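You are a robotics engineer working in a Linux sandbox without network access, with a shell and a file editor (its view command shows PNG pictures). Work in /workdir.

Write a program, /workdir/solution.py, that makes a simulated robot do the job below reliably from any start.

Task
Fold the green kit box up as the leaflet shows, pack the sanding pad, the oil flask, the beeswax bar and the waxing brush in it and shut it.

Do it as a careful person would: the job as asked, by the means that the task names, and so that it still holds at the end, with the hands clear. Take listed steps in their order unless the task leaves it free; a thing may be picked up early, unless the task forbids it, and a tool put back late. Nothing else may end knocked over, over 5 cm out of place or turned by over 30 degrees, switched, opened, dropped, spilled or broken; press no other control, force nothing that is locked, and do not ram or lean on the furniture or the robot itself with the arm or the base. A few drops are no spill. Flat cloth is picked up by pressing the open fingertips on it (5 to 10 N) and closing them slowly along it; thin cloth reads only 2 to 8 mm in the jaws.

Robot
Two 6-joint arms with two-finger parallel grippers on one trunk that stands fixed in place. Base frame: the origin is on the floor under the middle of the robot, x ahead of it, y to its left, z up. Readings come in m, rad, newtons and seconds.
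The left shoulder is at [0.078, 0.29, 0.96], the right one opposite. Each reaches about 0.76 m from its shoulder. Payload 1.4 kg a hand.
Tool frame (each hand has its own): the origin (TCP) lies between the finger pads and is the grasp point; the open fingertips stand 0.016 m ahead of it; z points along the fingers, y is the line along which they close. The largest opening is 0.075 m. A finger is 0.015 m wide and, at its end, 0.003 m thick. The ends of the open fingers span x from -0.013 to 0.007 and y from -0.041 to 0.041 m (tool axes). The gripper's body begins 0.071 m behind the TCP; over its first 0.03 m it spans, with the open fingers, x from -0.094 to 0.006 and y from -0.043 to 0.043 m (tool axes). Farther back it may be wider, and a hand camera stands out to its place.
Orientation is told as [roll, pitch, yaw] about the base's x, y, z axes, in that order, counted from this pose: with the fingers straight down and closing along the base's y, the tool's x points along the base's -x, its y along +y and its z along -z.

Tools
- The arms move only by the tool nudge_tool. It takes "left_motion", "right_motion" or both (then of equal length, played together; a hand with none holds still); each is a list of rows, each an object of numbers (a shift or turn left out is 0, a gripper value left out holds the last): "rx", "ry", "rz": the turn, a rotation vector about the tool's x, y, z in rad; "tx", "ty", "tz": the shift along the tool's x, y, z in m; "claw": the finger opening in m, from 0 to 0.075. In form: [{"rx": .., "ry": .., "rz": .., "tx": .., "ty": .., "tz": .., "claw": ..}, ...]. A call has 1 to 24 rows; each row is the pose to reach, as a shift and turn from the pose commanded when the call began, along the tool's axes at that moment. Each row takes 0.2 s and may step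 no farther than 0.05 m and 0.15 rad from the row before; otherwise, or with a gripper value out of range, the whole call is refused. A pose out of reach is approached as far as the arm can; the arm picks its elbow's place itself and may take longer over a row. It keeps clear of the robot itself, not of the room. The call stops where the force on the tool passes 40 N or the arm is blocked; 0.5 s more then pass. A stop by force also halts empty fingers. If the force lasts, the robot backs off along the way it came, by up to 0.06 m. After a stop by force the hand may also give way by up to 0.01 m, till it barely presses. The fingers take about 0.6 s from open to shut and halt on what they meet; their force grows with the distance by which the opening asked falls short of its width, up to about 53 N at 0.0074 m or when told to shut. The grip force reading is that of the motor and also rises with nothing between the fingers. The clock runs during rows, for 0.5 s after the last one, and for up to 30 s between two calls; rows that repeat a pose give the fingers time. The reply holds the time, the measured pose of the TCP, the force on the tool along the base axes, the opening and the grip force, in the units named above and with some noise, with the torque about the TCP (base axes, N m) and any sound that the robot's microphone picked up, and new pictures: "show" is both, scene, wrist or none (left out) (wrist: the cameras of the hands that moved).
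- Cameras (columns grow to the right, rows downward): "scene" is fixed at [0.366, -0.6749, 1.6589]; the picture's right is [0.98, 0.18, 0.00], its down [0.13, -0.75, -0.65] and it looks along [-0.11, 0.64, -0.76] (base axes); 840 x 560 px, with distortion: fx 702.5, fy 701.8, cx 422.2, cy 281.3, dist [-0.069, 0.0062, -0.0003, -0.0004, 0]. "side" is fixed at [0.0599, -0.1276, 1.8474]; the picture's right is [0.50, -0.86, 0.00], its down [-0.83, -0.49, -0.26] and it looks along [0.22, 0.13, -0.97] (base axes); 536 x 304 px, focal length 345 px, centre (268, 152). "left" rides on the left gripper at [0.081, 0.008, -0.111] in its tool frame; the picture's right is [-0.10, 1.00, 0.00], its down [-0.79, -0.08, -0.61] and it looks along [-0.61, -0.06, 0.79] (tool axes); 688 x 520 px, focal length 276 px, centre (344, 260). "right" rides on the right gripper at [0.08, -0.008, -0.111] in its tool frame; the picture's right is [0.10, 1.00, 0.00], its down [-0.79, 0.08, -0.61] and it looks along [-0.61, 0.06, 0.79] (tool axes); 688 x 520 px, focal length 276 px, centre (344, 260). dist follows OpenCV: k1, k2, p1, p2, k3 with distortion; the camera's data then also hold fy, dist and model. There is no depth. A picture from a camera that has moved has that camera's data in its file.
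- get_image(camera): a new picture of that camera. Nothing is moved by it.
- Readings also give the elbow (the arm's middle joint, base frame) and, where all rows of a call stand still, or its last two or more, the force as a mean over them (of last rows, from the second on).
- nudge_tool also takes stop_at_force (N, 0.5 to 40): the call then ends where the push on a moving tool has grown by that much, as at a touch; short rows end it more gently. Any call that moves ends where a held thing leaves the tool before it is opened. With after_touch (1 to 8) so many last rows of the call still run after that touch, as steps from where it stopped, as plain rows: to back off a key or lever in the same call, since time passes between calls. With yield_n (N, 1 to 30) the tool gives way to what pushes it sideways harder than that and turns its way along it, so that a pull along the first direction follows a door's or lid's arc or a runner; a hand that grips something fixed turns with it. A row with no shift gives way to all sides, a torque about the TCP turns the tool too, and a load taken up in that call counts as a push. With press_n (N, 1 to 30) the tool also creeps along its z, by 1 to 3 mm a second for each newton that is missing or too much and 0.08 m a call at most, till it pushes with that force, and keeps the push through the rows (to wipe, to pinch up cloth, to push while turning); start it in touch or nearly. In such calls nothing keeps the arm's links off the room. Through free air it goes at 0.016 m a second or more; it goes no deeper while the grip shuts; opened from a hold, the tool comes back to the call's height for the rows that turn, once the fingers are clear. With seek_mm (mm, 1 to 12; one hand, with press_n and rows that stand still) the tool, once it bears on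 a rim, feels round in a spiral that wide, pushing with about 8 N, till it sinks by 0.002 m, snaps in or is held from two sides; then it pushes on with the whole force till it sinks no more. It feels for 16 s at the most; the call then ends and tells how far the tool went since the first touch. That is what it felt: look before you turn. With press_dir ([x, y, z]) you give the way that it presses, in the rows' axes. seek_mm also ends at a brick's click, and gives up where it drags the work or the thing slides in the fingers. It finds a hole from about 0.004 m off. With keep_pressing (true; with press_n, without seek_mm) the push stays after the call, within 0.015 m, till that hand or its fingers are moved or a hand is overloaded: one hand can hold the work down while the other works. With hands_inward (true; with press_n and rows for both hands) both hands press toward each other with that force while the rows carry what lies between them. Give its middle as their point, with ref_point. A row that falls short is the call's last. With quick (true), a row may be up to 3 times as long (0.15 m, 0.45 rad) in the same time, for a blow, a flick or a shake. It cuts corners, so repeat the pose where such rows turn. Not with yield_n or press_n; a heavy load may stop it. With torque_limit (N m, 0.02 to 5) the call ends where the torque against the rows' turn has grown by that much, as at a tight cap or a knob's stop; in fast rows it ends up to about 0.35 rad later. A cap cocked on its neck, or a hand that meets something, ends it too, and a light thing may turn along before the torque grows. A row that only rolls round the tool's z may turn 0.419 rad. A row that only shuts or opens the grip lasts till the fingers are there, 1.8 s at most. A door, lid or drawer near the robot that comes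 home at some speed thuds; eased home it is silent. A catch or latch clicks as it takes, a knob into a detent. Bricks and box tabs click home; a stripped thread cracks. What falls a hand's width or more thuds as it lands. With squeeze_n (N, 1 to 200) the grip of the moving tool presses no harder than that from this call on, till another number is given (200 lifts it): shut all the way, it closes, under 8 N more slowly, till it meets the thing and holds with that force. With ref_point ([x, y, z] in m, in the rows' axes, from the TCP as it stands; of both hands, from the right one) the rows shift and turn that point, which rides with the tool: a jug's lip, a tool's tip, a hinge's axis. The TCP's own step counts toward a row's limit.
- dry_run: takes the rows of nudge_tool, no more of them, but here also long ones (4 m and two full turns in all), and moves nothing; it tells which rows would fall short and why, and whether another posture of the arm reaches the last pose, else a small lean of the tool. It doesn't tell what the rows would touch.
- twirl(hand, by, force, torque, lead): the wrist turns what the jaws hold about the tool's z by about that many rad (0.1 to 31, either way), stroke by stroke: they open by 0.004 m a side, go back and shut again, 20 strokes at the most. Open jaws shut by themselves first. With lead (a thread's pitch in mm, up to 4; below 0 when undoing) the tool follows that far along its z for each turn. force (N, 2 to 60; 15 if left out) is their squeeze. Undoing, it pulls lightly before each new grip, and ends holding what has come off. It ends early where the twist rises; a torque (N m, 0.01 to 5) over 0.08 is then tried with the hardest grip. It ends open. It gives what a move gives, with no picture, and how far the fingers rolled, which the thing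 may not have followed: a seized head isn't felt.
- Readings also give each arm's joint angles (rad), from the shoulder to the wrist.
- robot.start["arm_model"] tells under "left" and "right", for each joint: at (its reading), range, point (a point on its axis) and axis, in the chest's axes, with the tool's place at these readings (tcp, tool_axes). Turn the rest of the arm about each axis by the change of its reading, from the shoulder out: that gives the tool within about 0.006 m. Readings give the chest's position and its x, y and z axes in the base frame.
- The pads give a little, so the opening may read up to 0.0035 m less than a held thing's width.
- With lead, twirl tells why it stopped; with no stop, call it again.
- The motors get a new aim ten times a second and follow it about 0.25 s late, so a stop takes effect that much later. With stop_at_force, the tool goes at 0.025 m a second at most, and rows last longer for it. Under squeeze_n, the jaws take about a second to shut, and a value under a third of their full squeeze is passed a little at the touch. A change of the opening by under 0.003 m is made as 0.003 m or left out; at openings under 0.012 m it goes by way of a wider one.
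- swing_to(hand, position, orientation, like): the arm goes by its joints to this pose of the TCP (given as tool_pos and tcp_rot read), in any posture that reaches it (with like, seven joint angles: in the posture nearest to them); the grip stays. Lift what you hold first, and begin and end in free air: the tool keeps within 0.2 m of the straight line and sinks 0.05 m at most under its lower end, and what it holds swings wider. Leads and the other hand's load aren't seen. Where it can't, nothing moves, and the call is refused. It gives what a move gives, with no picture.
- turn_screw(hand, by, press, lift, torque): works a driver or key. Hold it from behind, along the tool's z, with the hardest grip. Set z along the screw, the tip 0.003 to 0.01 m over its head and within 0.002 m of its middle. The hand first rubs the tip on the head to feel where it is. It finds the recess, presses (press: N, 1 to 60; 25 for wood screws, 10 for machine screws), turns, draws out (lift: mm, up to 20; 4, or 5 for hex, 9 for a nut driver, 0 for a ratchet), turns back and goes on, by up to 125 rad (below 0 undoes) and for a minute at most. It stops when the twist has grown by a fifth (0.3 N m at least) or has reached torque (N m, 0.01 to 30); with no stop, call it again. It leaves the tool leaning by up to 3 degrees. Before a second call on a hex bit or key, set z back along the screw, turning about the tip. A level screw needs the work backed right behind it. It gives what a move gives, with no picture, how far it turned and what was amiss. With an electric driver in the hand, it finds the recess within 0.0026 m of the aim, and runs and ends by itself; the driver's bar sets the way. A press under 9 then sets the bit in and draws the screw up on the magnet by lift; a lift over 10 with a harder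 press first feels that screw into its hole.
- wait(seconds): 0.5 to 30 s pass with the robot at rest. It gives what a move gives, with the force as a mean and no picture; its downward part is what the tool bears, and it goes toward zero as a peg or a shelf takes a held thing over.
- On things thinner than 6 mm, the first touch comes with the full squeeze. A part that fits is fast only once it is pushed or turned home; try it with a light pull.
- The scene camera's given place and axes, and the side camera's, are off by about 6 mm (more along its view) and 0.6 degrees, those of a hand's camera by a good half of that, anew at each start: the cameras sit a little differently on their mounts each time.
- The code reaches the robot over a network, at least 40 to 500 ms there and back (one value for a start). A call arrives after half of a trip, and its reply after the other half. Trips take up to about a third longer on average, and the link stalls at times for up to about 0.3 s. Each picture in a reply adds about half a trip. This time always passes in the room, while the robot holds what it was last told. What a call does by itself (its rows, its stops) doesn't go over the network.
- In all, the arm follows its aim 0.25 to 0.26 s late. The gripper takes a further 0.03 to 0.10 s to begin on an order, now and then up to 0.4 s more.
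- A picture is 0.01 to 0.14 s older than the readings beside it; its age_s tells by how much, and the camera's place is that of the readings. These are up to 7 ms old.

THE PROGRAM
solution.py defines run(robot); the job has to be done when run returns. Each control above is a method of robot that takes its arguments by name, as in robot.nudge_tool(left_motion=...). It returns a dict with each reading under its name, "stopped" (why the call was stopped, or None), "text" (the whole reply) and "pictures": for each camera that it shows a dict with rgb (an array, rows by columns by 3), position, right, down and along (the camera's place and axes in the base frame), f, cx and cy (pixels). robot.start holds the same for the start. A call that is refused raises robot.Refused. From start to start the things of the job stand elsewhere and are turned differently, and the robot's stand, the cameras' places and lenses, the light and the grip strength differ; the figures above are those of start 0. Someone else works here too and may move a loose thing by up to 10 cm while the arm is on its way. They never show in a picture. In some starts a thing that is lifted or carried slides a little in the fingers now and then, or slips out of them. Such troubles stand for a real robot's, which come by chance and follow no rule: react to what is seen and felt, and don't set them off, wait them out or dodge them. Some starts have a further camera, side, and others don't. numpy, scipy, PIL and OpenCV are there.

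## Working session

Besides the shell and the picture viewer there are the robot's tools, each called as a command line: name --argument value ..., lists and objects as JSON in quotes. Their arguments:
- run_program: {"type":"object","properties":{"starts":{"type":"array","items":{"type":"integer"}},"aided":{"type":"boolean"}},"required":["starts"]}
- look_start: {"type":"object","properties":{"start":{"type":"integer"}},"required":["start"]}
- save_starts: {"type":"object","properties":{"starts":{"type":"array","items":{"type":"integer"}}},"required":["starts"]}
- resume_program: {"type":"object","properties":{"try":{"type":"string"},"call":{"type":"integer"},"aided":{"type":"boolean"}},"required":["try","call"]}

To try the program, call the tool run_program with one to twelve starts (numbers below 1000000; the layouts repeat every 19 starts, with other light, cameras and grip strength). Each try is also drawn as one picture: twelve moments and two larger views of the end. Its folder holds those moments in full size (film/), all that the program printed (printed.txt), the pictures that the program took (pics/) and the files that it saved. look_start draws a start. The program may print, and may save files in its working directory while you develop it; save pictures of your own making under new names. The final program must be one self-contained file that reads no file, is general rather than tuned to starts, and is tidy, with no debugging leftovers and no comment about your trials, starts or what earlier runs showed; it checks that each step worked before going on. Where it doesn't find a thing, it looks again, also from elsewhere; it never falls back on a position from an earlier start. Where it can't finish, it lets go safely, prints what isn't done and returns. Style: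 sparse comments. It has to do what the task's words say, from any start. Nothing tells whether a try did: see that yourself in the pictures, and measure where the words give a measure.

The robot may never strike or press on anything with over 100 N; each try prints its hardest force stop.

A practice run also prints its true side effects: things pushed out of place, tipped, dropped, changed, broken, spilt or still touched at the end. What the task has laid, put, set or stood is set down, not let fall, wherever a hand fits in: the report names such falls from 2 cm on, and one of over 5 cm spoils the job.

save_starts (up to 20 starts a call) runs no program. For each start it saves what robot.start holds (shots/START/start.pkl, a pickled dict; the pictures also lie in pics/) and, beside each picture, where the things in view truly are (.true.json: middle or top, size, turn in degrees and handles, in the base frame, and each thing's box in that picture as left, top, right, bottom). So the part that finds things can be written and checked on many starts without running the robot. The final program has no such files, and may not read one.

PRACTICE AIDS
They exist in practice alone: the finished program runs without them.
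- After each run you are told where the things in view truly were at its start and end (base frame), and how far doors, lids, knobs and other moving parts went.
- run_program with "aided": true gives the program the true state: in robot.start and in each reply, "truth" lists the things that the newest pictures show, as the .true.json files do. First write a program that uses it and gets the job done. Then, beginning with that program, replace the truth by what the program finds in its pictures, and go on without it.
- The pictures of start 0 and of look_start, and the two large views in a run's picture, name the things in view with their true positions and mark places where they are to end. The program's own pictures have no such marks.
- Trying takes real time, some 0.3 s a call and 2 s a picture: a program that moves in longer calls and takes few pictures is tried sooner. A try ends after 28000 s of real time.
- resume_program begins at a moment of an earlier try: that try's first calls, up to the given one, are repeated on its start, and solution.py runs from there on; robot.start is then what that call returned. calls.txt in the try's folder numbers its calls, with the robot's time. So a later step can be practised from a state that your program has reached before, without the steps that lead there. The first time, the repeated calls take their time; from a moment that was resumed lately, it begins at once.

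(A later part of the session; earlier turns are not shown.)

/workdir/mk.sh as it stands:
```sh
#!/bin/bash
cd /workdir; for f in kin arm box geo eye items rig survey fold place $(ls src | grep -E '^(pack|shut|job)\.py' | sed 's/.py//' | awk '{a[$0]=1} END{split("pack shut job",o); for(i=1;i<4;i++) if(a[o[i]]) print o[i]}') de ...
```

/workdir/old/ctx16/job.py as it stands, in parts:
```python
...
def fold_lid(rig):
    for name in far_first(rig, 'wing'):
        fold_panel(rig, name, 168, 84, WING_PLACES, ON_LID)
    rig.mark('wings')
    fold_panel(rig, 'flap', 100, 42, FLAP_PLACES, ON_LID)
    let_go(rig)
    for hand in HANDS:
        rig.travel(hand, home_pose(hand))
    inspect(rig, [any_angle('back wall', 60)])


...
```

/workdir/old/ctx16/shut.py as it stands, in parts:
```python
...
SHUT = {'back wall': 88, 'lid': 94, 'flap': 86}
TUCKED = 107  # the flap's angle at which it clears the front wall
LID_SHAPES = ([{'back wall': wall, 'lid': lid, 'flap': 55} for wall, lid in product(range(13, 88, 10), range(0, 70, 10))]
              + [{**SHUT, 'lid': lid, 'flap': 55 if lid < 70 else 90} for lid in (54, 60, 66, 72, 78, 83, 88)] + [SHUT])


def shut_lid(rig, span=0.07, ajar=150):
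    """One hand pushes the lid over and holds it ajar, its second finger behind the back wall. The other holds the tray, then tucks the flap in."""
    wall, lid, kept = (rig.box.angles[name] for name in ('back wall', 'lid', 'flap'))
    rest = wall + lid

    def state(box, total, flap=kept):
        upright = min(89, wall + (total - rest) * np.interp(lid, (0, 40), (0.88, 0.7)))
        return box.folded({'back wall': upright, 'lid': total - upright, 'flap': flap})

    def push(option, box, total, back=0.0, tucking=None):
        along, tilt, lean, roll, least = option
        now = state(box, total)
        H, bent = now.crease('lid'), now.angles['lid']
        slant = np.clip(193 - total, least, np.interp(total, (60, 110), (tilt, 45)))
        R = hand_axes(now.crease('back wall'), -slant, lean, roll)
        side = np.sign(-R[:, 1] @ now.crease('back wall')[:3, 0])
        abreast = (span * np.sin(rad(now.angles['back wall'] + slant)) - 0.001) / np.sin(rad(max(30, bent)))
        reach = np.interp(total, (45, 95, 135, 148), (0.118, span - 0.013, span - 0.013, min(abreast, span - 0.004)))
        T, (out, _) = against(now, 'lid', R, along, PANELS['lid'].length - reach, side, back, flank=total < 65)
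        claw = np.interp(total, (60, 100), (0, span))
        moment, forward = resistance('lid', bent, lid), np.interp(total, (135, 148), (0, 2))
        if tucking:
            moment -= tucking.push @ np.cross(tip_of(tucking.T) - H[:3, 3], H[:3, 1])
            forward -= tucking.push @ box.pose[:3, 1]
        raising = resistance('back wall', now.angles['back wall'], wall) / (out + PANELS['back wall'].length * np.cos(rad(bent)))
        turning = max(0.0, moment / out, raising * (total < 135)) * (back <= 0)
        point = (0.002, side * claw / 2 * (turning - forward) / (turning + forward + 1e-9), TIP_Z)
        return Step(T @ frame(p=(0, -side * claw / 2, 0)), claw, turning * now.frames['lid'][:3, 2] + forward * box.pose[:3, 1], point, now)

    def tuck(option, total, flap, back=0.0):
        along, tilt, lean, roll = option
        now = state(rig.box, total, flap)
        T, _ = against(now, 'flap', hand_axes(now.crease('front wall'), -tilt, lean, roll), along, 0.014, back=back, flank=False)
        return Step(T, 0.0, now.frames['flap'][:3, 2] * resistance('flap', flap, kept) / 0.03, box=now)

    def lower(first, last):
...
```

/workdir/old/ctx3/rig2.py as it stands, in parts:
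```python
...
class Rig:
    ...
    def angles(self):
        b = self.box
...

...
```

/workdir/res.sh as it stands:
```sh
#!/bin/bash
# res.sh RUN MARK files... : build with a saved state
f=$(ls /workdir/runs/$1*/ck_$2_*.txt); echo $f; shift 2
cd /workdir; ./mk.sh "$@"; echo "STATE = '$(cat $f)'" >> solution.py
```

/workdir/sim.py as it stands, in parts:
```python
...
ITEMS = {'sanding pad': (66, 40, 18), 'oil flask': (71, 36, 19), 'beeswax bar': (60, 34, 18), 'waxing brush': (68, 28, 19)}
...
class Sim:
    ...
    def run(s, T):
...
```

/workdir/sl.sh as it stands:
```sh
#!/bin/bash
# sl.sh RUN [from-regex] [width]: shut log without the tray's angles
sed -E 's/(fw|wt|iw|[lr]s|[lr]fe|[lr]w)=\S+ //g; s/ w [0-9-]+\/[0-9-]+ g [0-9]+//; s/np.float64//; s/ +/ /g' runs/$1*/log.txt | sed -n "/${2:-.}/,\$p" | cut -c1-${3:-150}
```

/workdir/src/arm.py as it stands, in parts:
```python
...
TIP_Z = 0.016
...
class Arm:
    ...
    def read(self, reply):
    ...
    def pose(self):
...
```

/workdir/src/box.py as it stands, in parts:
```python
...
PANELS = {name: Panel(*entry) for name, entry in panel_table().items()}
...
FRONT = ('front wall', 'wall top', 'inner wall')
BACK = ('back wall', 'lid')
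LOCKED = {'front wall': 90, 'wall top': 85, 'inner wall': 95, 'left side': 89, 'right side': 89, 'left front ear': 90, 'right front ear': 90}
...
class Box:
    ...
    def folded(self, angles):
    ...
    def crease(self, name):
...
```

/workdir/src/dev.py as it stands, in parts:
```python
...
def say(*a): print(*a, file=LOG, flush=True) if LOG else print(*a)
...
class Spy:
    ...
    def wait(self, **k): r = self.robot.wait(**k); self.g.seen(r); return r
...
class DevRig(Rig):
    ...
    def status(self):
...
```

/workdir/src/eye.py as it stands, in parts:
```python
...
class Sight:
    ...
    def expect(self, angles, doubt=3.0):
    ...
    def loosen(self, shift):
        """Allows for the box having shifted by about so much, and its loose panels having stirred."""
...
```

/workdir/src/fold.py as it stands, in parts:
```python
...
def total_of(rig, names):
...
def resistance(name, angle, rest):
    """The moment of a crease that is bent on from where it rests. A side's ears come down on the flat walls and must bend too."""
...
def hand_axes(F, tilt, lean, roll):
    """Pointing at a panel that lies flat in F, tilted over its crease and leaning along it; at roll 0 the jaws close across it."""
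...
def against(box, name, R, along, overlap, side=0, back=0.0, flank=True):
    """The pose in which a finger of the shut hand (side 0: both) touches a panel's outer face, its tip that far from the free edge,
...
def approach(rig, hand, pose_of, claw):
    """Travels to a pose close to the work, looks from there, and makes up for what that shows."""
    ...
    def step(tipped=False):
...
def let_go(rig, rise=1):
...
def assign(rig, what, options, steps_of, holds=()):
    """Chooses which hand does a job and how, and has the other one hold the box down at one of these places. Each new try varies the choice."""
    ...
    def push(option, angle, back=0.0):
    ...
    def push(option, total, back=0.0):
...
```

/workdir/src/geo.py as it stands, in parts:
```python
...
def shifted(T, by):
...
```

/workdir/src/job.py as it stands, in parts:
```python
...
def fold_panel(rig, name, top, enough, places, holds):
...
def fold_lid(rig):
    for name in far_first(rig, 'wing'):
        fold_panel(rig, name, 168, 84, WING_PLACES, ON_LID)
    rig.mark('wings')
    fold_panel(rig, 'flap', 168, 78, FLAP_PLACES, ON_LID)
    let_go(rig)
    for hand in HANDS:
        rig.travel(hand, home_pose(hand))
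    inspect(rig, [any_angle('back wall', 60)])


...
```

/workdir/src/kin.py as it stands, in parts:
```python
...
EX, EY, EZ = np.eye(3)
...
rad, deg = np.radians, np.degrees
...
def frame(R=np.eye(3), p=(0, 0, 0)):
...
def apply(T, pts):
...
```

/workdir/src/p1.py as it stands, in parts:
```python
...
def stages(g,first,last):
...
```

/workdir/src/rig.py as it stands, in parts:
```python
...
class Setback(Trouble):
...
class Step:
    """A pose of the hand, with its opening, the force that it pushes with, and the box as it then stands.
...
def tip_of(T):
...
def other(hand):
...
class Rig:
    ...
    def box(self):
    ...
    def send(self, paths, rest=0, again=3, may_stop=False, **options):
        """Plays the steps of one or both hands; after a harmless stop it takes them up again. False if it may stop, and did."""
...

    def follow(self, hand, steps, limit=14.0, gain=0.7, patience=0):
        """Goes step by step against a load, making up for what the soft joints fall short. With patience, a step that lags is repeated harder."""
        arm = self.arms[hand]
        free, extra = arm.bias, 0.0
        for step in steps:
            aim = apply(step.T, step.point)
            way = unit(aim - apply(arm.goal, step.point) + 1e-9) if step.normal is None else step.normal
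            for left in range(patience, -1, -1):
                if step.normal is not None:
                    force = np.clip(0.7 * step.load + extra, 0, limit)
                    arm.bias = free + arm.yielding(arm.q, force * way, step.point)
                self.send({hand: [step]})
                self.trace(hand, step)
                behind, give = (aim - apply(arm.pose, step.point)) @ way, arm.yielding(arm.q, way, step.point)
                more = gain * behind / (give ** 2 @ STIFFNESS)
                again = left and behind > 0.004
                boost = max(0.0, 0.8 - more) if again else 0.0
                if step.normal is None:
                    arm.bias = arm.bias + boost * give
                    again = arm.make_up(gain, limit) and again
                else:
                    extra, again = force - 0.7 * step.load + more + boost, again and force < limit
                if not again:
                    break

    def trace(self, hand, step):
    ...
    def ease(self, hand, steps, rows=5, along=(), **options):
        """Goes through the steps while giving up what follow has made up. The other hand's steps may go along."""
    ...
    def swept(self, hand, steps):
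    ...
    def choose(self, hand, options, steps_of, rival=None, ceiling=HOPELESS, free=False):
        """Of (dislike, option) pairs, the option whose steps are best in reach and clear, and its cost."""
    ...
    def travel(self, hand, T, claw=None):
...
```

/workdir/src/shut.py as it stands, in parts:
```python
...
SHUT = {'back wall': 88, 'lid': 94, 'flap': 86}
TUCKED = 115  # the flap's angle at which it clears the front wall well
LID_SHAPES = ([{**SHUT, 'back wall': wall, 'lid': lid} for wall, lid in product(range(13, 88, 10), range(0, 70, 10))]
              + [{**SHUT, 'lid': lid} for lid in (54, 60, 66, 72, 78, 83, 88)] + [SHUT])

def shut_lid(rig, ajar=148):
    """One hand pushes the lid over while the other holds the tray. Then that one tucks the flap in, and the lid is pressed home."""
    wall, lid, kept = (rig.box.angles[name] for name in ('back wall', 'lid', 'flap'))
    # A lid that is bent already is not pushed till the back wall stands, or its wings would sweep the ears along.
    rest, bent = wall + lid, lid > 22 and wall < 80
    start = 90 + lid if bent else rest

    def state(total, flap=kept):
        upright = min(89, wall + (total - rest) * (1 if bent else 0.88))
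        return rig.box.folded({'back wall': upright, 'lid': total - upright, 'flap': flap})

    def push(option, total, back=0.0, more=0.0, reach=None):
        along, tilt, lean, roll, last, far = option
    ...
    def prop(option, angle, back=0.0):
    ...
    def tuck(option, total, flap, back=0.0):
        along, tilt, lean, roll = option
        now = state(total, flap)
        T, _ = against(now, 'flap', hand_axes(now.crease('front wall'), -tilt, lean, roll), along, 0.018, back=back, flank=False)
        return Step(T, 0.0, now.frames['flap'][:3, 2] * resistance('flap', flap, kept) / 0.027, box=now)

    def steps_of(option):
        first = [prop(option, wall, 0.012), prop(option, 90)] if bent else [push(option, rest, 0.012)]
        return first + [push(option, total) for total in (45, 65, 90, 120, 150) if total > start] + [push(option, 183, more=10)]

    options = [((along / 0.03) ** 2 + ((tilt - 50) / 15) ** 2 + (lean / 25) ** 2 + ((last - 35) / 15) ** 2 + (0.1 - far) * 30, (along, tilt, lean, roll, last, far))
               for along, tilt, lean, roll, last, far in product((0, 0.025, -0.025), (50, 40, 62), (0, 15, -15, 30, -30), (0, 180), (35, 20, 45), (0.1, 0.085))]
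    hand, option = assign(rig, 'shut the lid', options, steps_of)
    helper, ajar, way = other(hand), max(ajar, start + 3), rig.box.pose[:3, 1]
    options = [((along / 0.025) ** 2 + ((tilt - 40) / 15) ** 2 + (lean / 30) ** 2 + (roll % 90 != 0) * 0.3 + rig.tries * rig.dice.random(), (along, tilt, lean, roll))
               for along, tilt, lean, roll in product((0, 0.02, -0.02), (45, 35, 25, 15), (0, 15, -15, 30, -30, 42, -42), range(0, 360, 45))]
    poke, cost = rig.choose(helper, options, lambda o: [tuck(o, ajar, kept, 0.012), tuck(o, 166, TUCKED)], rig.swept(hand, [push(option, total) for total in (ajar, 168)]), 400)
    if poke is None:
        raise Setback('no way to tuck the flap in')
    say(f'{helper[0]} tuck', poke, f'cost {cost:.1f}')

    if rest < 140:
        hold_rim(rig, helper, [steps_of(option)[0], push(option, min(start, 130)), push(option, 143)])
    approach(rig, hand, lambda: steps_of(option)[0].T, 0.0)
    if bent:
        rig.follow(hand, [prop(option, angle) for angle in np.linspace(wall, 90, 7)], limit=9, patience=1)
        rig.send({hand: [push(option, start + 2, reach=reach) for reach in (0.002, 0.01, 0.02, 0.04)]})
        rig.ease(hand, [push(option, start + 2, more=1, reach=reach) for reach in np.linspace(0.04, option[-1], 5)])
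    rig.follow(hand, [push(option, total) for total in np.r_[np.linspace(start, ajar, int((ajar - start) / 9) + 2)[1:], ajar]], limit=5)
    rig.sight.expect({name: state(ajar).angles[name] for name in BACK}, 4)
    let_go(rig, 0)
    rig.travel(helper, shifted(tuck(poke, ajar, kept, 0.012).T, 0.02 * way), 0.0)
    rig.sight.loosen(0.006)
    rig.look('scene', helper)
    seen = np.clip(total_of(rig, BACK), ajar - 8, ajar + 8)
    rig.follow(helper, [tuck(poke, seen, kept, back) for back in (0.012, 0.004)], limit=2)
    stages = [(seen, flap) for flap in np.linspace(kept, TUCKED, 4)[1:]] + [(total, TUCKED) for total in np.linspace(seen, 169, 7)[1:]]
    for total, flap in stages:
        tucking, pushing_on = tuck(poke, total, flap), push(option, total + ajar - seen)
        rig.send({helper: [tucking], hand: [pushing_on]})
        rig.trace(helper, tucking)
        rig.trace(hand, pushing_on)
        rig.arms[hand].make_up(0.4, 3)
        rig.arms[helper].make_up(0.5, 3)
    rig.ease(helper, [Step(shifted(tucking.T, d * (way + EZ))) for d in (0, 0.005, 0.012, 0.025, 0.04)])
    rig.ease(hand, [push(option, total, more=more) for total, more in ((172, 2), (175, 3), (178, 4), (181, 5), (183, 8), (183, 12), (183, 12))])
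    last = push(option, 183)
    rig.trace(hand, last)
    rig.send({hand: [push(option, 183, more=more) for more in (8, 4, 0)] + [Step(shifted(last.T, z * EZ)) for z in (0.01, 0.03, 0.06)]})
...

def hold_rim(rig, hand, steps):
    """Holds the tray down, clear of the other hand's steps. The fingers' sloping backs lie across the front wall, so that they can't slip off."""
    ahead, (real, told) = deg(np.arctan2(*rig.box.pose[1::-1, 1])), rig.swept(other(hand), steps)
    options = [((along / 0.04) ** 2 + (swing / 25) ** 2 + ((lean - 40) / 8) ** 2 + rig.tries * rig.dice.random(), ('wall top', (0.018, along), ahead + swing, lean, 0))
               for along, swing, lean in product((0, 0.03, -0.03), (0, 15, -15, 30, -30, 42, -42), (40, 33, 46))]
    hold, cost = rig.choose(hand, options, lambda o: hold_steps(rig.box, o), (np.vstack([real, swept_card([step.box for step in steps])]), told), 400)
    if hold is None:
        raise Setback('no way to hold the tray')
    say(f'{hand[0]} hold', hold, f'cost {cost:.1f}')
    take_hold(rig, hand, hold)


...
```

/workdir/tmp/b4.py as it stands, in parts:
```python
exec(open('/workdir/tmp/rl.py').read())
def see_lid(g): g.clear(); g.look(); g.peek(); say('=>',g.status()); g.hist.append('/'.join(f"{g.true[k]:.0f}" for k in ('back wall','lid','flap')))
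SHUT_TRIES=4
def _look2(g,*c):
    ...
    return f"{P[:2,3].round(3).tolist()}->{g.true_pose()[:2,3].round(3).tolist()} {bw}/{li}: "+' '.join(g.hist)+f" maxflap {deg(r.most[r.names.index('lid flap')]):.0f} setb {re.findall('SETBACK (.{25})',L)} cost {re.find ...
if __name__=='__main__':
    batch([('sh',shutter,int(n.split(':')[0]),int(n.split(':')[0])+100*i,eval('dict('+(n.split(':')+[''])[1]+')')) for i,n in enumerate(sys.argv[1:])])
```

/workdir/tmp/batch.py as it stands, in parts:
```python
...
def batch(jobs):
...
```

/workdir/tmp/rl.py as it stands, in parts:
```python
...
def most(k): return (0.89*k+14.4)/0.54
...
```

```bash
cd /workdir && python3 - <<'E'
import sys; sys.path.insert(0,'tmp'); from ed import *
sub('shut','lid > 22 and wall < 80','lid > 22 and 36 < wall < 80')
sub('shut','(1 if bent else 0.88))','(1 if bent else np.interp(lid, (0, 40), (0.88, 0.6))))')
sub('shut','''np.linspace(wall, 90, 7)], limit=9, patience=1)
        rig.send({hand: [push(option, start + 2, reach=reach) for reach in (0.002, 0.01, 0.02, 0.04)]})
        rig.ease(hand, [push(option, start + 2, more=1, reach=reach) for reach in np.linspace(0.04, option[-1], 5)])
''','''np.linspace(wall, 98, 7)], limit=6)
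        rig.ease(hand, [Step(shifted(prop(option, 94).T, z * EZ)) for z in (0.005, 0.012, 0.02, 0.028, 0.028)])
        rig.send({hand: [push(option, start + 2, more=1, reach=reach) for reach in np.linspace(0.02, option[-1], 7)]})
''')
sub('shut','TUCKED = 115  # the flap\'s angle at which it clears the front wall well','TUCKED = 110  # the flap\'s angle at which it clears the front wall')
sub('shut',"[{**SHUT, 'back wall': wall, 'lid': lid} for","[{'back wall': wall, 'lid': lid, 'flap': 62} for")
sub('shut',"[{**SHUT, 'lid': lid} for lid in","[{**SHUT, 'lid': lid, 'flap': 62 if lid < 70 else 90} for lid in")
sub('shut','along, 0.018, back=back, flank=False)','along, 0.015, back=back, flank=False)')
sub('shut',"resistance('flap', flap, kept) / 0.027","resistance('flap', flap, kept) / 0.04")
sub('shut','''tucking, pushing_on = tuck(poke, total, flap), push(option, total + ajar - seen)
''','''tucking, pushing_on = tuck(poke, total, flap), push(option, total + ajar - seen)
        pushing_on.push = -0.4 * (tucking.push @ way) * way
''')
sub('shut','np.linspace(kept, TUCKED, 4)[1:]','np.linspace(kept, TUCKED, 5)[1:]')
sub('shut','((tilt - 50) / 15) ** 2','((tilt - (50 if rest > 9 else 62)) / 15) ** 2')
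sub('job',"fold_panel(rig, 'flap', 168, 78,","fold_panel(rig, 'flap', 115, 48,")
s=open('tmp/b4.py').read().replace('fl=86','fl=60'); open('tmp/b4.py','w').write(s)
E
cat > src/p2.py <<'E'
SHUT_TRIES = 2
def play(g):
    g.verbose = True
    stages(g,'shut','shut')
    g.robot.wait(seconds=10); say('END', g.status())
E
./res.sh 046_start41 packed p1 p2
export OMP_NUM_THREADS=1 OPENBLAS_NUM_THREADS=1
(python3 tmp/b4.py 9 14:bw=50,li=52 8:err=.006 6:bw=27,li=37 2:err=.006 1:err=.006,fl=50 12:bw=52,li=52,fl=30,err=.005 3:bw=38,li=49 > tmp/o1.txt 2>&1 &)
```

```text
/workdir/runs/046_start41/ck_packed_799.txt
```

resume_program --try "046_start41" --call 799 --aided true

```text
start 41: the program ran to its end; ended at 1417 s after 161 calls; force stops 0; side effects: none; picture: runs/049_start41/film.png
truly, at the start (base frame, m): green kit box middle [0.442, 0.1, 0.741], turned 171.0 degrees; sanding pad middle [0.408, -0.318, 0.749], turned -165.0 degrees; green kit box inside top [0.442, 0.098, 0.743], turned 171.0 degrees; oil flask middle [0.565, -0.262, 0.749], turned -95.0 degrees; beeswax bar middle [0.713, -0.293, 0.749], turned -4.0 degrees; waxing brush middle [0.376, -0.245, 0.749], turned -156.0 degrees; green kit box right back ear middle [0.309, 0.021, 0.741], turned to 0.0 degrees (shut 90.0, open 0.0); green kit box right side middle [0.325, 0.119, 0.741], turned to -0.0 degrees (shut 90.0, open 0.0); green kit box right lid wing middle [0.304, -0.079, 0.741], turned to 0.0 degrees (shut 90.0, open 0.0); green kit box back wall middle [0.426, 0.001, 0.741], turned to -0.0 degrees (shut 90.0, open 0.0); green kit box lid flap middle [0.395, -0.183, 0.741], turned to 0.0 degrees (shut 90.0, open 0.0); green kit box right front ear middle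 [0.342, 0.218, 0.741], turned to -0.0 degrees (shut 90.0, open 0.0); green kit box lid middle [0.41, -0.094, 0.741], turned to 0.0 degrees (shut 90.0, open 0.0); green kit box front wall middle [0.459, 0.199, 0.741], turned to -0.0 degrees (shut 90.0, open 0.0); green kit box wall top middle [0.463, 0.229, 0.741], turned to -0.0 degrees (shut 90.0, open 0.0); green kit box left back ear middle [0.542, -0.018, 0.741], turned to 0.0 degrees (shut 90.0, open 0.0)
truly, at the end (base frame, m): green kit box middle [0.431, 0.127, 0.741], turned 180.0 degrees; sanding pad middle [0.472, 0.156, 0.752], turned 177.0 degrees; green kit box inside top [0.431, 0.126, 0.743], turned 180.0 degrees; oil flask middle [0.393, 0.151, 0.752], turned 179.0 degrees; beeswax bar middle [0.465, 0.095, 0.752], turned -1.0 degrees; waxing brush middle [0.384, 0.094, 0.752], turned 179.0 degrees; green kit box right lid wing middle [0.342, 0.057, 0.849], turned to 86.5 degrees (shut 90.0, open 0.0); green kit box lid flap middle [0.43, 0.068, 0.933], turned to 32.4 degrees (shut 90.0, open 0.0); green kit box right side middle [0.339, 0.128, 0.768], turned to 89.1 degrees (shut 90.0, open 0.0); green kit box lid middle [0.43, 0.036, 0.85], turned to 52.0 degrees (shut 90.0, open 0.0); green kit box right back ear middle [0.368, 0.055, 0.768], turned to 86.6 degrees (shut 90.0, open 0.0); green kit box back wall middle [0.43, 0.037, 0.762], turned to 51.2 degrees (shut 90.0, open 0.0); green kit box wall top middle [0.431, 0.198, 0.795], turned to 81.1 degrees (shut 90.0, open 0.0); green kit box inner wall middle [0.431, 0.195, 0.769], turned to 98.1 degrees (shut 90.0, open 0.0); green kit box front wall middle [0.431, 0.202, 0.768], turned to 89.5 degrees (shut 90.0, open 0.0); green kit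 box left lid wing middle [0.519, 0.056, 0.849], turned to 86.5 degrees (shut 90.0, open 0.0)
truly, parts that move: green kit box right back ear turns from 90 (shut) to 0 (open) degrees: 0 at the start, 0 to 90 on the way, 86.6 at the end; green kit box right side turns from 90 (shut) to 0 (open) degrees: -0 at the start, -0 to 89.1 on the way, 89.1 at the end; green kit box right lid wing turns from 90 (shut) to 0 (open) degrees: 0 at the start, 0 to 87.9 on the way, 86.5 at the end; green kit box back wall turns from 90 (shut) to 0 (open) degrees: -0 at the start, -0 to 90.5 on the way, 51.2 at the end; green kit box lid flap turns from 90 (shut) to 0 (open) degrees: 0 at the start, 0 to 87.3 on the way, 32.4 at the end; green kit box right front ear turns from 90 (shut) to 0 (open) degrees: -0 at the start, -0 to 90.5 on the way, 89.6 at the end; green kit box lid turns from 90 (shut) to 0 (open) degrees: 0 at the start, -0.3 to 89 on the way, 52 at the end; green kit box front wall turns from 90 (shut) to 0 (open) degrees: -0 at the start, -0 to 90.5 on the way, 89.5 at the end
TROUBLE could not shut the lid
```

```bash
cd /workdir; cat tmp/o1.txt | cut -c1-150; ./sl.sh 049 'shut the lid' | sed -E 's/ lbe=.*\|/ |/' | tail -n +18 | head -60 | cut -c1-130
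```

```text
sh n9 s9 [0.378, 0.139]->[0.376, 0.142] 17/0: 87/96/82 maxflap 126 setb [] cost [(shut 0), (tuck 0), (hold 1)]
sh n14 s114 [0.385, 0.132]->[0.388, 0.14] 50/52: 61/56/68 60/55/68 58/56/68 61/54/68 could not shut the lid maxflap 126 setb [the right hand did not g
sh n8 s208 [0.365, 0.233]->[0.364, 0.16] 17/0: 87/95/82 maxflap 126 setb [] cost [(shut 0), (tuck 0), (hold 1)]
sh n6 s306 [0.415, 0.202]->[0.415, 0.202] 27/37: 22/32/61 23/30/62 21/29/62 22/32/64 could not shut the lid maxflap 126 setb [the right hand did not g
sh n2 s402 [0.365, 0.173]->[0.363, 0.166] 17/0: 87/95/82 maxflap 126 setb [] cost [(shut 0), (tuck 0), (hold 1)]
sh n1 s501 [0.39, 0.132]->[0.391, 0.158] 17/0: 42/45/19 40/43/24 42/44/36 43/50/37 could not shut the lid maxflap 109 setb [the right hand did not go 
sh n12 s612 [0.403, 0.146]->[0.4, 0.165] 52/52: 83/63/14 82/62/14 79/58/18 83/63/18 could not shut the lid maxflap 76 setb [no way to tuck the flap i]
sh n3 s703 [0.428, 0.143]->[0.415, 0.15] 38/49: 44/56/68 44/53/68 41/57/67 44/54/68 could not shut the lid maxflap 129 setb [the right hand did not go
 851 r bw:89 li:23 err [ 2.3 -0.6 0.6] load [-0.3 0.4 0. ] bw=90 li=20 fl=55 | 0.431 0.138 -180
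 852 r bw:89 li:32 err [ 1.6 0.5 -0.1] load [ 0.1 0.7 -0.3] bw=90 li=30 fl=55 | 0.431 0.138 -180
 853 r bw:89 li:41 err [1.8 0.1 0.3] load [ 0.2 0.6 -0.4] bw=90 li=38 fl=55 | 0.431 0.138 -180
 854 r bw:89 li:50 err [ 1.2 1.2 -0.5] load [ 0. -0.2 -0.4] bw=90 li=48 fl=55 | 0.431 0.138 -180
 855 r bw:89 li:59 err [1.8 0.2 1.4] load [ 0.1 0.1 -1.1] bw=90 li=56 fl=55 | 0.431 0.138 -179
 856 r bw:89 li:59 err [1.8 0.3 1.1] load [ 0.1 0.2 -1.3] bw=90 li=56 fl=55 | 0.431 0.138 -179
 862 look scene left 0.95 [ 0.4 -1.3 -0.1] pose [-14.5 -5.6] -0.8 lbe:83/90
 863 l err [-0.6 -1.1 -0.8] load [-0.3 0.8 1.7] bw=90 li=56 fl=55 | 0.431 0.138 -179
 864 l err [ 0.4 -0.1 0.1] load [-0.2 0.7 1.2] bw=90 li=56 fl=55 | 0.431 0.138 -179
 865 l fl:67 err [ 0. 0.5 -1.2] load [-0. -0. -0.2] bw=90 li=57 fl=66 | 0.431 0.138 -179
 865 r err [ 1.1 0.6 -0.7] load [ 0. -0.1 -0.5] bw=90 li=57 fl=66 | 0.431 0.138 -179
 866 l fl:81 err [ 0.1 0.3 -1.5] load [-0.3 -1. -0.6] bw=89 li=60 fl=77 | 0.431 0.138 -179
 866 r err [ 1.3 1. -1.3] load [ 0.1 0.2 -0.3] bw=89 li=60 fl=77 | 0.431 0.138 -179
 867 l fl:96 err [ 0.1 0.4 -0.8] load [-0.4 -2.5 -0.9] bw=84 li=66 fl=81 | 0.431 0.138 -179
 867 r err [ 1.2 0.8 -1.4] load [-0. 0.6 -0.1] bw=84 li=66 fl=81 | 0.431 0.138 -179
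 868 l fl:110 err [-0.7 0.5 1.7] load [ 0.4 -4.7 -1.8] bw=84 li=66 fl=87 | 0.430 0.135 -179
 868 r err [ 0.3 -0.2 -1.2] load [ 0.2 1.6 -0.2] bw=84 li=66 fl=87 | 0.430 0.135 -179
 869 l li:62 fl:110 err [-0. -5.5 4.3] load [-0.1 -3.3 -1.9] bw=85 li=68 fl=77 | 0.431 0.126 -180
 869 r li:63 err [0.6 2.1 5.1] load [-0.1 0.9 -0.6] bw=85 li=68 fl=77 | 0.431 0.126 -180
 870 l li:65 fl:110 err [-2.6 -7.5 -0. ] load [-0.2 -1.7 0.3] bw=86 li=74 fl=70 | 0.428 0.121 -180
 870 r li:66 err [-3.2 1.5 0.5] load [ 0. 0.3 -0.1] bw=86 li=74 fl=70 | 0.428 0.121 -180
 871 l li:69 fl:110 err [ -2.9 -10.9 1.9] load [-0.3 -0.1 1.9] bw=88 li=74 fl=63 | 0.428 0.121 -180
 871 r li:70 err [-4.2 4.3 -0.3] load [-0.3 -1.2 0.1] bw=88 li=74 fl=63 | 0.428 0.121 -180
 872 l li:73 fl:110 err [-2.7 -6.4 1.1] load [ 0.1 -0.7 0.8] bw=90 li=74 fl=57 | 0.428 0.120 -180
 872 r li:74 err [-2.6 4.2 0.9] load [ 0. -1. -0.1] bw=90 li=74 fl=57 | 0.428 0.120 -180
 873 l li:76 fl:110 err [-1.3 -7. 2.6] load [-0.4 -0.3 1.5] bw=90 li=76 fl=56 | 0.428 0.120 -180
 873 r li:77 err [-1.3 1.9 3.6] load [ 0.3 -0.2 -0.6] bw=90 li=76 fl=56 | 0.428 0.120 -180
 874 l li:80 fl:110 err [-4.3 -8.6 2.4] load [ 0. -0. 1.8] bw=90 li=78 fl=56 | 0.428 0.120 -180
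 874 r li:81 err [-0.8 3. 6. ] load [ 0.2 -0.7 -0.7] bw=90 li=78 fl=56 | 0.428 0.120 -180
 876 r li:94 err [-2. -2.6 2.1] load [ 0.5 0.2 -12.2] bw=90 li=88 fl=9 | 0.428 0.120 -180
 SWING left None
 SWING right None
=> 892 bw=50 li=49 fl=41 | m 0 v0 pose [-14.5 -6.6] -0.6 bw:43/50 li:60/49 fl:62/41 lbe:83/90 BADEST
GOAL [415. 137.4] 0.0 bw=50 li=49 fl=41 | 0.439 0.114 -179
l shift the box ('front wall', 0, 0, -1) cost 0.0 reach 0.0 {}
 894 look left 0.83 [1.7 0.1 0.1] pose [-15.4 -6.6] 0.3 bw:46/50 li:59/49 fl:62/41
 895 l err [-0.8 -1.7 -1.1] load [0. 0.3 0.5] bw=50 li=49 fl=41 | 0.439 0.114 -179
 896 l err [ 0.1 -0.7 3.6] load [ 0. 0.2 -0.7] bw=50 li=49 fl=41 | 0.439 0.114 -179
 897 l err [-2.4 0.7 -1.6] load [-0.2 0.3 0.9] bw=50 li=49 fl=41 | 0.439 0.114 -179
 900 l err [-0. 1. -1.8] load [-0. -0.1 1. ] bw=50 li=49 fl=41 | 0.430 0.144 180
 900 l err [-0. 1. -1.8] load [-0. -0.1 1. ] bw=50 li=49 fl=41 | 0.430 0.144 180
 903 look scene left 0.86 [-0.9 -0.9 -0.5] pose [-14.5 -7.1] -0.2 wt:85/81 fl:62/41
r shut the lid (0, 40, 0, 180, 45, 0.1) cost 0.9 reach 0.0 {}
l tuck (0, 35, -15, 270) cost 0.4
l hold ('wall top', (0.018, 0), (74.8365941492467), 40, 0) cost 1.6
 906 look left 0.98 [ 0.8 -0.6 0.9] pose [-15.4 -7.4] -0.1 wt:85/81 fl:62/41
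 907 l err [-0.5 0.7 -1.1] load [-0.3 0.5 0.9] bw=50 li=49 fl=41 | 0.430 0.144 180
 910 look right 0.00 [0. 0.2 0.1] pose [-15.4 -7.4] -0.1 wt:85/81 fl:62/41
 912 look scene side 0.95 pose [-13.5 -9.3] 0.1 wt:85/81 fl:60/41
 913 r err [-3.8 1.8 -0.6] load [ 0.5 -0.2 0.6] bw=50 li=49 fl=41 | 0.430 0.144 180
 914 r err [-0.1 -2.8 1.1] load [ 0.1 -0.3 -0.1] bw=50 li=49 fl=41 | 0.430 0.144 180
 915 r bw:56 err [1. 1.6 3.7] load [0.8 0.3 0.3] bw=55 li=48 fl=41 | 0.430 0.144 180
 916 r bw:64 err [ 0.8 -1.1 -1.8] load [0.2 0. 1.1] bw=59 li=46 fl=41 | 0.430 0.144 180
 917 r bw:73 err [ 0.5 1.2 -0.5] load [0.1 0.5 1.2] bw=69 li=46 fl=41 | 0.430 0.144 180
 918 r bw:81 err [ 1.1 -3.8 -2.3] load [0.1 2. 0.2] bw=70 li=46 fl=41 | 0.430 0.144 180
 919 r bw:90 err [ 1. -2.6 -1.1] load [0.2 2.9 0.4] bw=80 li=46 fl=41 | 0.430 0.144 180
 920 r bw:98 err [ 0.4 -0.6 -0.1] load [0.1 2.8 0.4] bw=90 li=46 fl=41 | 0.430 0.144 180
 923 r bw:89 li:59 err [-1.3 -1.1 -0.4] load [ 0.2 -0.2 0.4] bw=84 li=64 fl=41 | 0.430 0.144 180
 924 r bw:89 li:59 err [-1.1 -0.9 -0.5] load [ 0.2 -0.2 0.4] bw=84 li=64 fl=41 | 0.430 0.144 180
 930 look scene left 0.93 [ 1.8 -1.3 -0.5] pose [-14.9 -7.9] -0.0 wt:85/81 li:60/64 fl:46/41
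```

```bash
cd /workdir && grep -n "most\|strength\|stiff" sim.py | head -30 && cat > tmp/h1.py <<'E'
exec(open('/workdir/tmp/rl.py').read())
def hold(n,seed,fl=70,wing=87,sf=1.0):
    r=sim.Sim(9,seed=1,strength={'lid flap':sf})
    r.d.qpos[:7]=np.r_[.4,.14,.7415,1,0,0,0]
    for k in ITEMS: r.d.qpos[r.m.jnt_qposadr[r.m.body(k).jntadr[0]]+1]-=0.2
    for k,(v,now) in {**{a:(b,b) for a,b in LOCKED.items()},'wall top':(89,89),'inner wall':(91,91),'left back ear':(84,90),'right back ear':(84,90),'left lid wing':(wing,88),'right lid wing':(wing,88),'lid flap':(fl,84),'back wall':(50,88),'lid':(52,94)}.items():
        i=r.names.index(k); r.most[i]=rad(min(160,most(v))); r.m.qpos_spring[r.ih[i]]=rad(v); r.d.qpos[r.ih[i]]=rad(now)
    r.latched=True
    for k in FRONT: r.m.jnt_range[r.m.joint(k).id]=rad([88.5,91.5])
    r.run(6)
    return f'{fl} {sf} '+' '.join(f"{deg(r.d.qpos[r.ih[r.names.index(k)]]):.0f}" for k in ('back wall','lid','lid flap'))
if __name__=='__main__': batch([('h',hold,0,i,dict(fl=f,sf=s)) for i,(f,s) in enumerate(product((58,66,72,78,84),(1,0.7)))])
E
export OMP_NUM_THREADS=1 OPENBLAS_NUM_THREADS=1; time python3 tmp/h1.py
```

```text
43:        s += ''.join(f'<body name="{k}"><joint name="{k}" pos="{v[1][0] / 1000} {v[1][1] / 1000} 0" axis="{F(v[2])}" stiffness="{P["k"] * v[4] / 1000}" damping="{0.02 * v[4] / 1000}" armature="2e-5" range="-60 {P["top"]}"/>{panel(k)}</body>' for k, v in PAN.items() if v[0] == name)
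81:        s.P = P = dict(dict(card=0.5, table=0.55, finger=0.8, My=1.3, k=6, top=178, noslip=2, ratio=0.56, seed=0, spread=0.25, strength={}), **P)
87:        s.jh = [m.joint(k).id for k in s.names]; s.most = np.zeros(len(s.jh)); s.My = np.array([PAN[k][4] for k in s.names]) / 1000 * P['My']
89:        for k, v in P['strength'].items(): s.My[s.names.index(k)] = PAN[k][4] / 1000 * P['My'] * v
97:    def preset(s, most):
98:        for k, v in most.items():
99:            i = s.names.index(k); s.most[i] = rad(v); s.m.qpos_spring[s.ih[i]] = kept(rad(v)); s.d.qpos[s.ih[i]] = 0.89 * kept(rad(v)) + 0.11 * rad(v)
110:            s.most = np.maximum(s.most, th); m.jnt_stiffness[s.jh] = s.My / np.maximum(rad(12), s.most - kept(s.most))
h n0 s0 58 1 87 94 83
h n0 s1 58 0.7 87 93 85
h n0 s2 66 1 87 93 85
h n0 s3 66 0.7 87 87 90
h n0 s4 72 1 87 87 90
h n0 s5 72 0.7 49 56 81
h n0 s6 78 1 48 56 87
h n0 s7 78 0.7 46 56 87
h n0 s8 84 1 44 54 93
h n0 s9 84 0.7 43 54 93
real	0m6.874s
user	0m9.501s
sys	0m0.549s
```

```bash
cd /workdir && python3 - <<'E'
import sys; sys.path.insert(0,'tmp'); from ed import *
cut('shut','TUCKED = 110','def hold_rim','''TUCKED = 107  # the flap's angle at which it clears the front wall
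LID_SHAPES = ([{'back wall': wall, 'lid': lid, 'flap': 55} for wall, lid in product(range(13, 88, 10), range(0, 70, 10))]
              + [{**SHUT, 'lid': lid, 'flap': 55 if lid < 70 else 90} for lid in (54, 60, 66, 72, 78, 83, 88)] + [SHUT])


def shut_lid(rig, span=0.07, ajar=148):
    """One hand pushes the lid over while the other holds the tray. Then that one tucks the flap in, and the lid is pressed home.

    The first hand's second finger stands behind the back wall, or the tuck would push the box away.
    """
    wall, lid, kept = (rig.box.angles[name] for name in ('back wall', 'lid', 'flap'))
    # A lid that is bent already is not pushed till the back wall stands, or its wings would sweep the ears along.
    rest, bent = wall + lid, lid > 22 and 36 < wall < 80
    start, way = max(138, 90 + lid) if bent else rest, rig.box.pose[:3, 1]

    def state(box, total, flap=kept):
        upright = min(88, wall + (total - rest) * (1 if bent else np.interp(lid, (0, 40), (0.88, 0.6))))
        return box.folded({'back wall': upright, 'lid': total - upright, 'flap': flap})

    def push(option, box, total, back=0.0, more=0.0, tucking=None, stance=None):
        along, tilt, lean, roll, least = option
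        now = state(box, total)
        H, angle, normal = now.crease('lid'), now.angles['lid'], now.frames['lid'][:3, 2]
        slant = np.clip(193 - total, least, np.interp(total, (60, 110), (tilt, 45)))
        abreast = (span * np.sin(rad(now.angles['back wall'] + slant)) - 0.003) / np.sin(rad(max(30, angle)))
        reach = np.interp(total, (45, 95, 135, 148), (0.118, 0.055, 0.055, min(abreast, span - 0.004)))
        reach, slant, claw = stance or (reach, slant, np.interp(total, (60, 100), (0, span)))
        R = hand_axes(now.crease('back wall'), -slant, lean, roll)
        side = np.sign(-R[:, 1] @ now.crease('back wall')[:3, 0])
        T, (out, _) = against(now, 'lid', R, along, PANELS['lid'].length - reach, side, back, flank=total < 65)
        moment = resistance('lid', angle, lid) - (tucking.push @ np.cross(tip_of(tucking.T) - H[:3, 3], H[:3, 1]) if tucking else 0)
        raising = resistance('back wall', now.angles['back wall'], wall) / (out + PANELS['back wall'].length * np.cos(rad(angle)))
        load = max(0.0, moment / max(out, 0.05), raising * (total < 135)) * (back <= 0)
        forward = max(0.0, -(tucking.push + load * normal) @ way) if tucking else 0.0
        point = (0.002, side * claw / 2 * (1 - 2 * forward / (load + forward + 1e-9)), TIP_Z)
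        return Step(T @ frame(p=(0, -side * claw / 2, 0)), claw, more * normal + forward * way, point, now, normal, load)

    def prop(option, angle, back=0.0):
        along, _, lean, roll, _ = option
        now = rig.box.folded({'back wall': angle})
        R = hand_axes(now.crease('back wall'), -np.interp(angle, (60, 90), (25, 35)), lean, roll)
        T, _ = against(now, 'back wall', R, along, 0.016, back=back)
        return Step(T, 0.0, box=now, normal=now.frames['back wall'][:3, 2], load=(back <= 0) * resistance('back wall', angle + 1, wall) / 0.045)

    def tuck(option, total, flap, back=0.0):
        along, tilt, lean, roll = option
        now = state(rig.box, total, flap)
        T, _ = against(now, 'flap', hand_axes(now.crease('front wall'), -tilt, lean, roll), along, 0.014, back=back, flank=False)
        return Step(T, 0.0, now.frames['flap'][:3, 2] * resistance('flap', flap, kept) / 0.03, box=now)

    def squeeze(stages):
        tucks = [tuck(poke, total, flap) for total, flap in stages]
        rig.arms[hand].bias = free
        rig.follow(hand, [push(option, held, total + ajar - seen, tucking=step) for (total, _), step in zip(stages, tucks)], limit=9, along=tucks)
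        return tucks[-1]

    def look():
        rig.sight.loosen(0.006)
        rig.look('scene', helper)

    def steps_of(option):
        first = [prop(option, wall, 0.012), prop(option, 90)] if bent else [push(option, rig.box, rest, 0.012)]
        return first + [push(option, rig.box, total, more=8 * (total > 180)) for total in (45, 65, 90, 120, 150, 170, 182) if total > start]

    options = [((along / 0.03) ** 2 + ((tilt - (50 if rest > 9 else 62)) / 15) ** 2 + (lean / 25) ** 2 + (least - 23) / 8, (along, tilt, lean, roll, least))
               for along, tilt, lean, roll, least in product((0, 0.025, -0.025), (50, 40, 62), (0, 15, -15, 30, -30), (0, 180), (23, 31))]
    hand, option = assign(rig, 'shut the lid', options, steps_of)
    helper, ajar = other(hand), max(ajar, start + 2)
    options = [((along / 0.025) ** 2 + ((tilt - 40) / 15) ** 2 + (lean / 30) ** 2 + (roll % 90 != 0) * 0.3 + rig.tries * rig.dice.random(), (along, tilt, lean, roll))
               for along, tilt, lean, roll in product((0, 0.02, -0.02), (45, 35, 25, 15), (0, 15, -15, 30, -30, 42, -42), range(0, 360, 45))]
    poke, cost = rig.choose(helper, options, lambda o: [tuck(o, ajar, kept, 0.012), tuck(o, 165, TUCKED)], rig.swept(hand, steps_of(option)[-3:-1]), 400)
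    if poke is None:
        raise Setback('no way to tuck the flap in')
    say(f'{helper[0]} tuck', poke, f'cost {cost:.1f}')

    if rest < 140:
        hold_rim(rig, helper, [steps_of(option)[0]] + [push(option, rig.box, total) for total in (min(start, 130), 143)])
    approach(rig, hand, lambda: steps_of(option)[0].T, steps_of(option)[0].claw)
    if bent:
        rig.follow(hand, [prop(option, angle) for angle in np.linspace(wall, 98, 7)], limit=6)
        rig.ease(hand, [Step(shifted(prop(option, 94).T, z * EZ)) for z in (0.005, 0.012, 0.02, 0.028, 0.028)])
        stances = [(reach, 26, 0.0) for reach in (0.02, 0.03, 0.04, 0.05)] + [(0.055, 26, claw) for claw in np.linspace(0, span, 6)] + [(0.055, 35, span)]
        rig.send({hand: [push(option, rig.box, start, more=2, stance=stance) for stance in stances]})
    free = rig.arms[hand].bias
    rig.follow(hand, [push(option, rig.box, total) for total in np.r_[np.linspace(start, ajar, int((ajar - start) / 9) + 2)[1:], ajar]], limit=7)
    rig.sight.expect({name: state(rig.box, ajar).angles[name] for name in BACK}, 4)
    let_go(rig, 0)
    rig.travel(helper, shifted(tuck(poke, ajar, kept, 0.012).T, 0.02 * way), 0.0)
    look()
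    held, seen, tucked = rig.box, np.clip(total_of(rig, BACK), ajar - 8, ajar + 8), TUCKED
    rig.follow(helper, [tuck(poke, seen, kept, back) for back in (0.012, 0.004)], limit=2)
    squeeze([(seen, flap) for flap in np.linspace(kept, tucked, 6)[1:]])
    for _ in range(3):
        rig.sight.expect({'flap': TUCKED - 8}, 9)
        look()
        short = TUCKED - 3 - rig.box.angles['flap'] - max(0, 88 - rig.box.angles['back wall'])
        say('short', short)
        if short < 2:
            break
        tucked += min(short, 8)
        squeeze([(seen, tucked)] * 2)
    tucking = squeeze([(total, tucked) for total in np.linspace(seen, 170, 8)[1:]])
    rig.ease(helper, [Step(shifted(tucking.T, d * (way + EZ)), None, part * tucking.push) for d, part in ((0, 0.5), (0.002, 0), (0.012, 0), (0.025, 0), (0.04, 0))],
             along={hand: [push(option, held, 171 + ajar - seen)]})
    rig.ease(hand, [push(option, held, total, more=more) for total, more in ((174, 3), (177, 5), (180, 7), (182, 9), (182, 13), (182, 13))])
    last = push(option, held, 182)
    rig.trace(hand, last)
    rig.send({hand: [push(option, held, 182, more=more) for more in (8, 4, 0)] + [Step(shifted(last.T, d * (EZ - 0.5 * way))) for d in (0.008, 0.02, 0.04, 0.06)]})
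    rig.sight.expect(SHUT, 4)


''')
sub('rig','def follow(self, hand, steps, limit=14.0, gain=0.7, patience=0):','def follow(self, hand, steps, limit=14.0, gain=0.7, patience=0, along=()):')
sub('rig','''With patience, a step that lags is repeated harder."""''','''With patience, a step that lags is repeated harder.

        The other hand's steps may go along.
        """''')
sub('rig','''        for step in steps:
            aim = apply(step.T, step.point)''','''        for i, step in enumerate(steps):
            aim = apply(step.T, step.point)''')
sub('rig','''                self.send({hand: [step]})
                self.trace(hand, step)
''','''                self.send({hand: [step], **({other(hand): [along[i]]} if along else {})})
                self.trace(hand, step)
                along and self.trace(other(hand), along[i])
''')
sub('job',"fold_panel(rig, 'flap', 115, 48,","fold_panel(rig, 'flap', 100, 42,")
s=open('tmp/b4.py').read().replace('fl=60','fl=52'); open('tmp/b4.py','w').write(s)
E
export OMP_NUM_THREADS=1 OPENBLAS_NUM_THREADS=1; sed -i 's/^SHUT_TRIES=4/SHUT_TRIES=2/' tmp/b4.py; time python3 tmp/b4.py 9 14:bw=50,li=52,fl=40 8:err=.006 1:err=.006 2>&1 | cut -c1-200;  sed -n '22,60p' tmp/b_sh_9.txt | sed -E 's/ w [0-9-]+\/[0-9-]+ g [0-9]+//; s/ lbe.*\|/ |/; s/ +/ /g' | cut -c1-130
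```

```text
sh n9 s9 [0.378, 0.139]->[0.377, 0.142] 17/0: 87/96/82 maxflap 112 setb [] cost [(shut 0), (tuck 0), (hold 1)]
sh n14 s114 [0.385, 0.132]->[0.384, 0.135] 50/52: 87/95/82 maxflap 114 setb [] cost [(shut 0), (tuck 0), (hold 1)]
sh n8 s208 [0.365, 0.233]->[0.364, 0.159] 17/0: 87/95/82 maxflap 116 setb [] cost [(shut 0), (tuck 0), (hold 1)]
sh n1 s301 [0.39, 0.132]->[0.39, 0.134] 17/0: 87/96/82 maxflap 112 setb [] cost [(shut 0), (tuck 0), (hold 1)]
 26 r bw:88 li:60 err [2.3 4.6 8.1] load [-0.2 1.6 -5.5] bw=90 li=54 fl=52 | 0.377 0.139 180
 27 r bw:88 li:60 err [2.3 4.6 8. ] load [-0.2 2. -6.5] bw=90 li=54 fl=52 | 0.377 0.139 180
 32 l bw:88 li:60 err [-0.1 -0.6 0.1] load [0. 0.3 0.2] bw=90 li=55 fl=52 | 0.377 0.139 180
 33 l bw:88 li:60 err [-0.2 0.2 -0.2] load [0. 0.1 0. ] bw=90 li=55 fl=52 | 0.377 0.139 180
 34 r bw:88 li:60 err [4. 3.2 6.6] load [-0.2 0.4 -2. ] bw=90 li=55 fl=66 | 0.377 0.139 180
 34 l bw:88 li:60 fl:63 err [-0.1 0.8 1.2] load [ 0.2 -1.1 -1.7] bw=90 li=55 fl=66 | 0.377 0.139 180
 35 r bw:88 li:60 err [4.4 3.7 6.1] load [-0.2 1.8 -1.8] bw=90 li=56 fl=76 | 0.377 0.139 180
 35 l bw:88 li:60 fl:74 err [-0.1 0.9 0.8] load [ 0.2 -2.1 -2.4] bw=90 li=56 fl=76 | 0.377 0.139 180
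 36 r bw:88 li:60 err [4.5 3.8 6. ] load [-0.2 3.6 -2.5] bw=90 li=56 fl=85 | 0.377 0.139 180
 36 l bw:88 li:60 fl:85 err [-0.1 0.8 0.9] load [ 0.2 -3.4 -2.8] bw=90 li=56 fl=85 | 0.377 0.139 180
 37 r bw:88 li:60 err [4.4 3.7 6. ] load [-0.2 5.3 -4.1] bw=90 li=56 fl=95 | 0.377 0.139 180
 37 l bw:88 li:60 fl:96 err [-0.1 0.6 0.9] load [ 0.2 -4.8 -2.7] bw=90 li=56 fl=95 | 0.377 0.139 180
 38 r bw:88 li:60 err [4.3 3.5 6.1] load [-0.2 6.8 -6.8] bw=90 li=56 fl=105 | 0.377 0.139 180
 38 l bw:88 li:60 fl:107 err [-0.1 0.8 0.8] load [ 0.2 -6.3 -2.1] bw=90 li=56 fl=105 | 0.377 0.139 180
short -1.9874481205309564
 40 r bw:88 li:63 fl:52 err [4.2 0.6 5.2] load [-0.4 5.6 -3.8] bw=88 li=62 fl=106 | 0.377 0.139 180
 40 l bw:88 li:63 err [-2.7 0.4 -0.8] load [ 0.3 -6.2 -1.5] bw=88 li=62 fl=106 | 0.377 0.139 180
 41 r bw:88 li:66 fl:52 err [4.1 0.5 4.1] load [-0.3 6.6 -5.7] bw=88 li=65 fl=107 | 0.377 0.139 180
 41 l bw:88 li:66 err [-2.7 0.3 -1.8] load [ 0.6 -6. -0.6] bw=88 li=65 fl=107 | 0.377 0.139 180
 42 r bw:88 li:70 fl:52 err [4.1 1.3 3.1] load [-0.4 6.4 -6. ] bw=90 li=67 fl=108 | 0.377 0.139 180
 42 l bw:88 li:69 err [-2.7 1.8 -3.1] load [ 0.3 -6.6 -0.4] bw=90 li=67 fl=108 | 0.377 0.139 180
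 43 r bw:88 li:73 fl:52 err [4. 0.9 2.6] load [-0.4 6.6 -6.5] bw=90 li=70 fl=108 | 0.377 0.139 180
 43 l bw:88 li:72 err [-2.6 2. -3.5] load [ 0.3 -6.5 0.2] bw=90 li=70 fl=108 | 0.377 0.139 180
 44 r bw:88 li:76 fl:52 err [3.9 0. 2.3] load [-0.4 6.9 -7.2] bw=90 li=74 fl=108 | 0.377 0.139 180
 44 l bw:88 li:76 err [-2.6 1.9 -4. ] load [ 0.3 -6.3 0.9] bw=90 li=74 fl=108 | 0.377 0.139 180
 45 r bw:88 li:79 fl:52 err [ 3.8 -0.7 2.2] load [-0.3 7.1 -7.8] bw=90 li=77 fl=108 | 0.377 0.139 180
 45 l bw:88 li:79 err [-2.6 1.8 -4.1] load [ 0.2 -6.3 1.3] bw=90 li=77 fl=108 | 0.377 0.139 180
 46 r bw:88 li:82 fl:52 err [ 3.7 -2. 5. ] load [-0.1 7.9 -9.4] bw=90 li=77 fl=110 | 0.377 0.139 180
 46 l bw:88 li:82 err [-2.5 0.7 2.6] load [ 0.9 -7.1 -0.6] bw=90 li=77 fl=110 | 0.377 0.139 180
 48 r bw:88 li:94 fl:52 err [ 3.6 -1.1 2.1] load [ -0.3 -0.5 -15.9] bw=87 li=96 fl=82 | 0.377 0.142 180
 SWING left None
 SWING right None
=> bw=87 li=96 fl=82 | 0.377 0.142 180
real	0m57.190s
user	1m44.671s
sys	0m0.409s
```

```bash
cd /workdir && ./res.sh 046_start41 packed p1 p2; export OMP_NUM_THREADS=1 OPENBLAS_NUM_THREADS=1
(python3 tmp/b4.py 6:bw=27,li=37 2:err=.006 11:err=.006,fl=44 12:bw=52,li=52,fl=30,err=.005 3:bw=38,li=49 5:bw=84,li=65,fl=20 7:err=.005 0:bw=8 4:err=.005 10:err=.005 13:err=.005 15:err=.005 16:err=.005 18:err=.005 17:err=.004 17:bw=50,li=52,fl=40 > tmp/o1.txt 2>&1 &)
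```

```text
/workdir/runs/046_start41/ck_packed_799.txt
```

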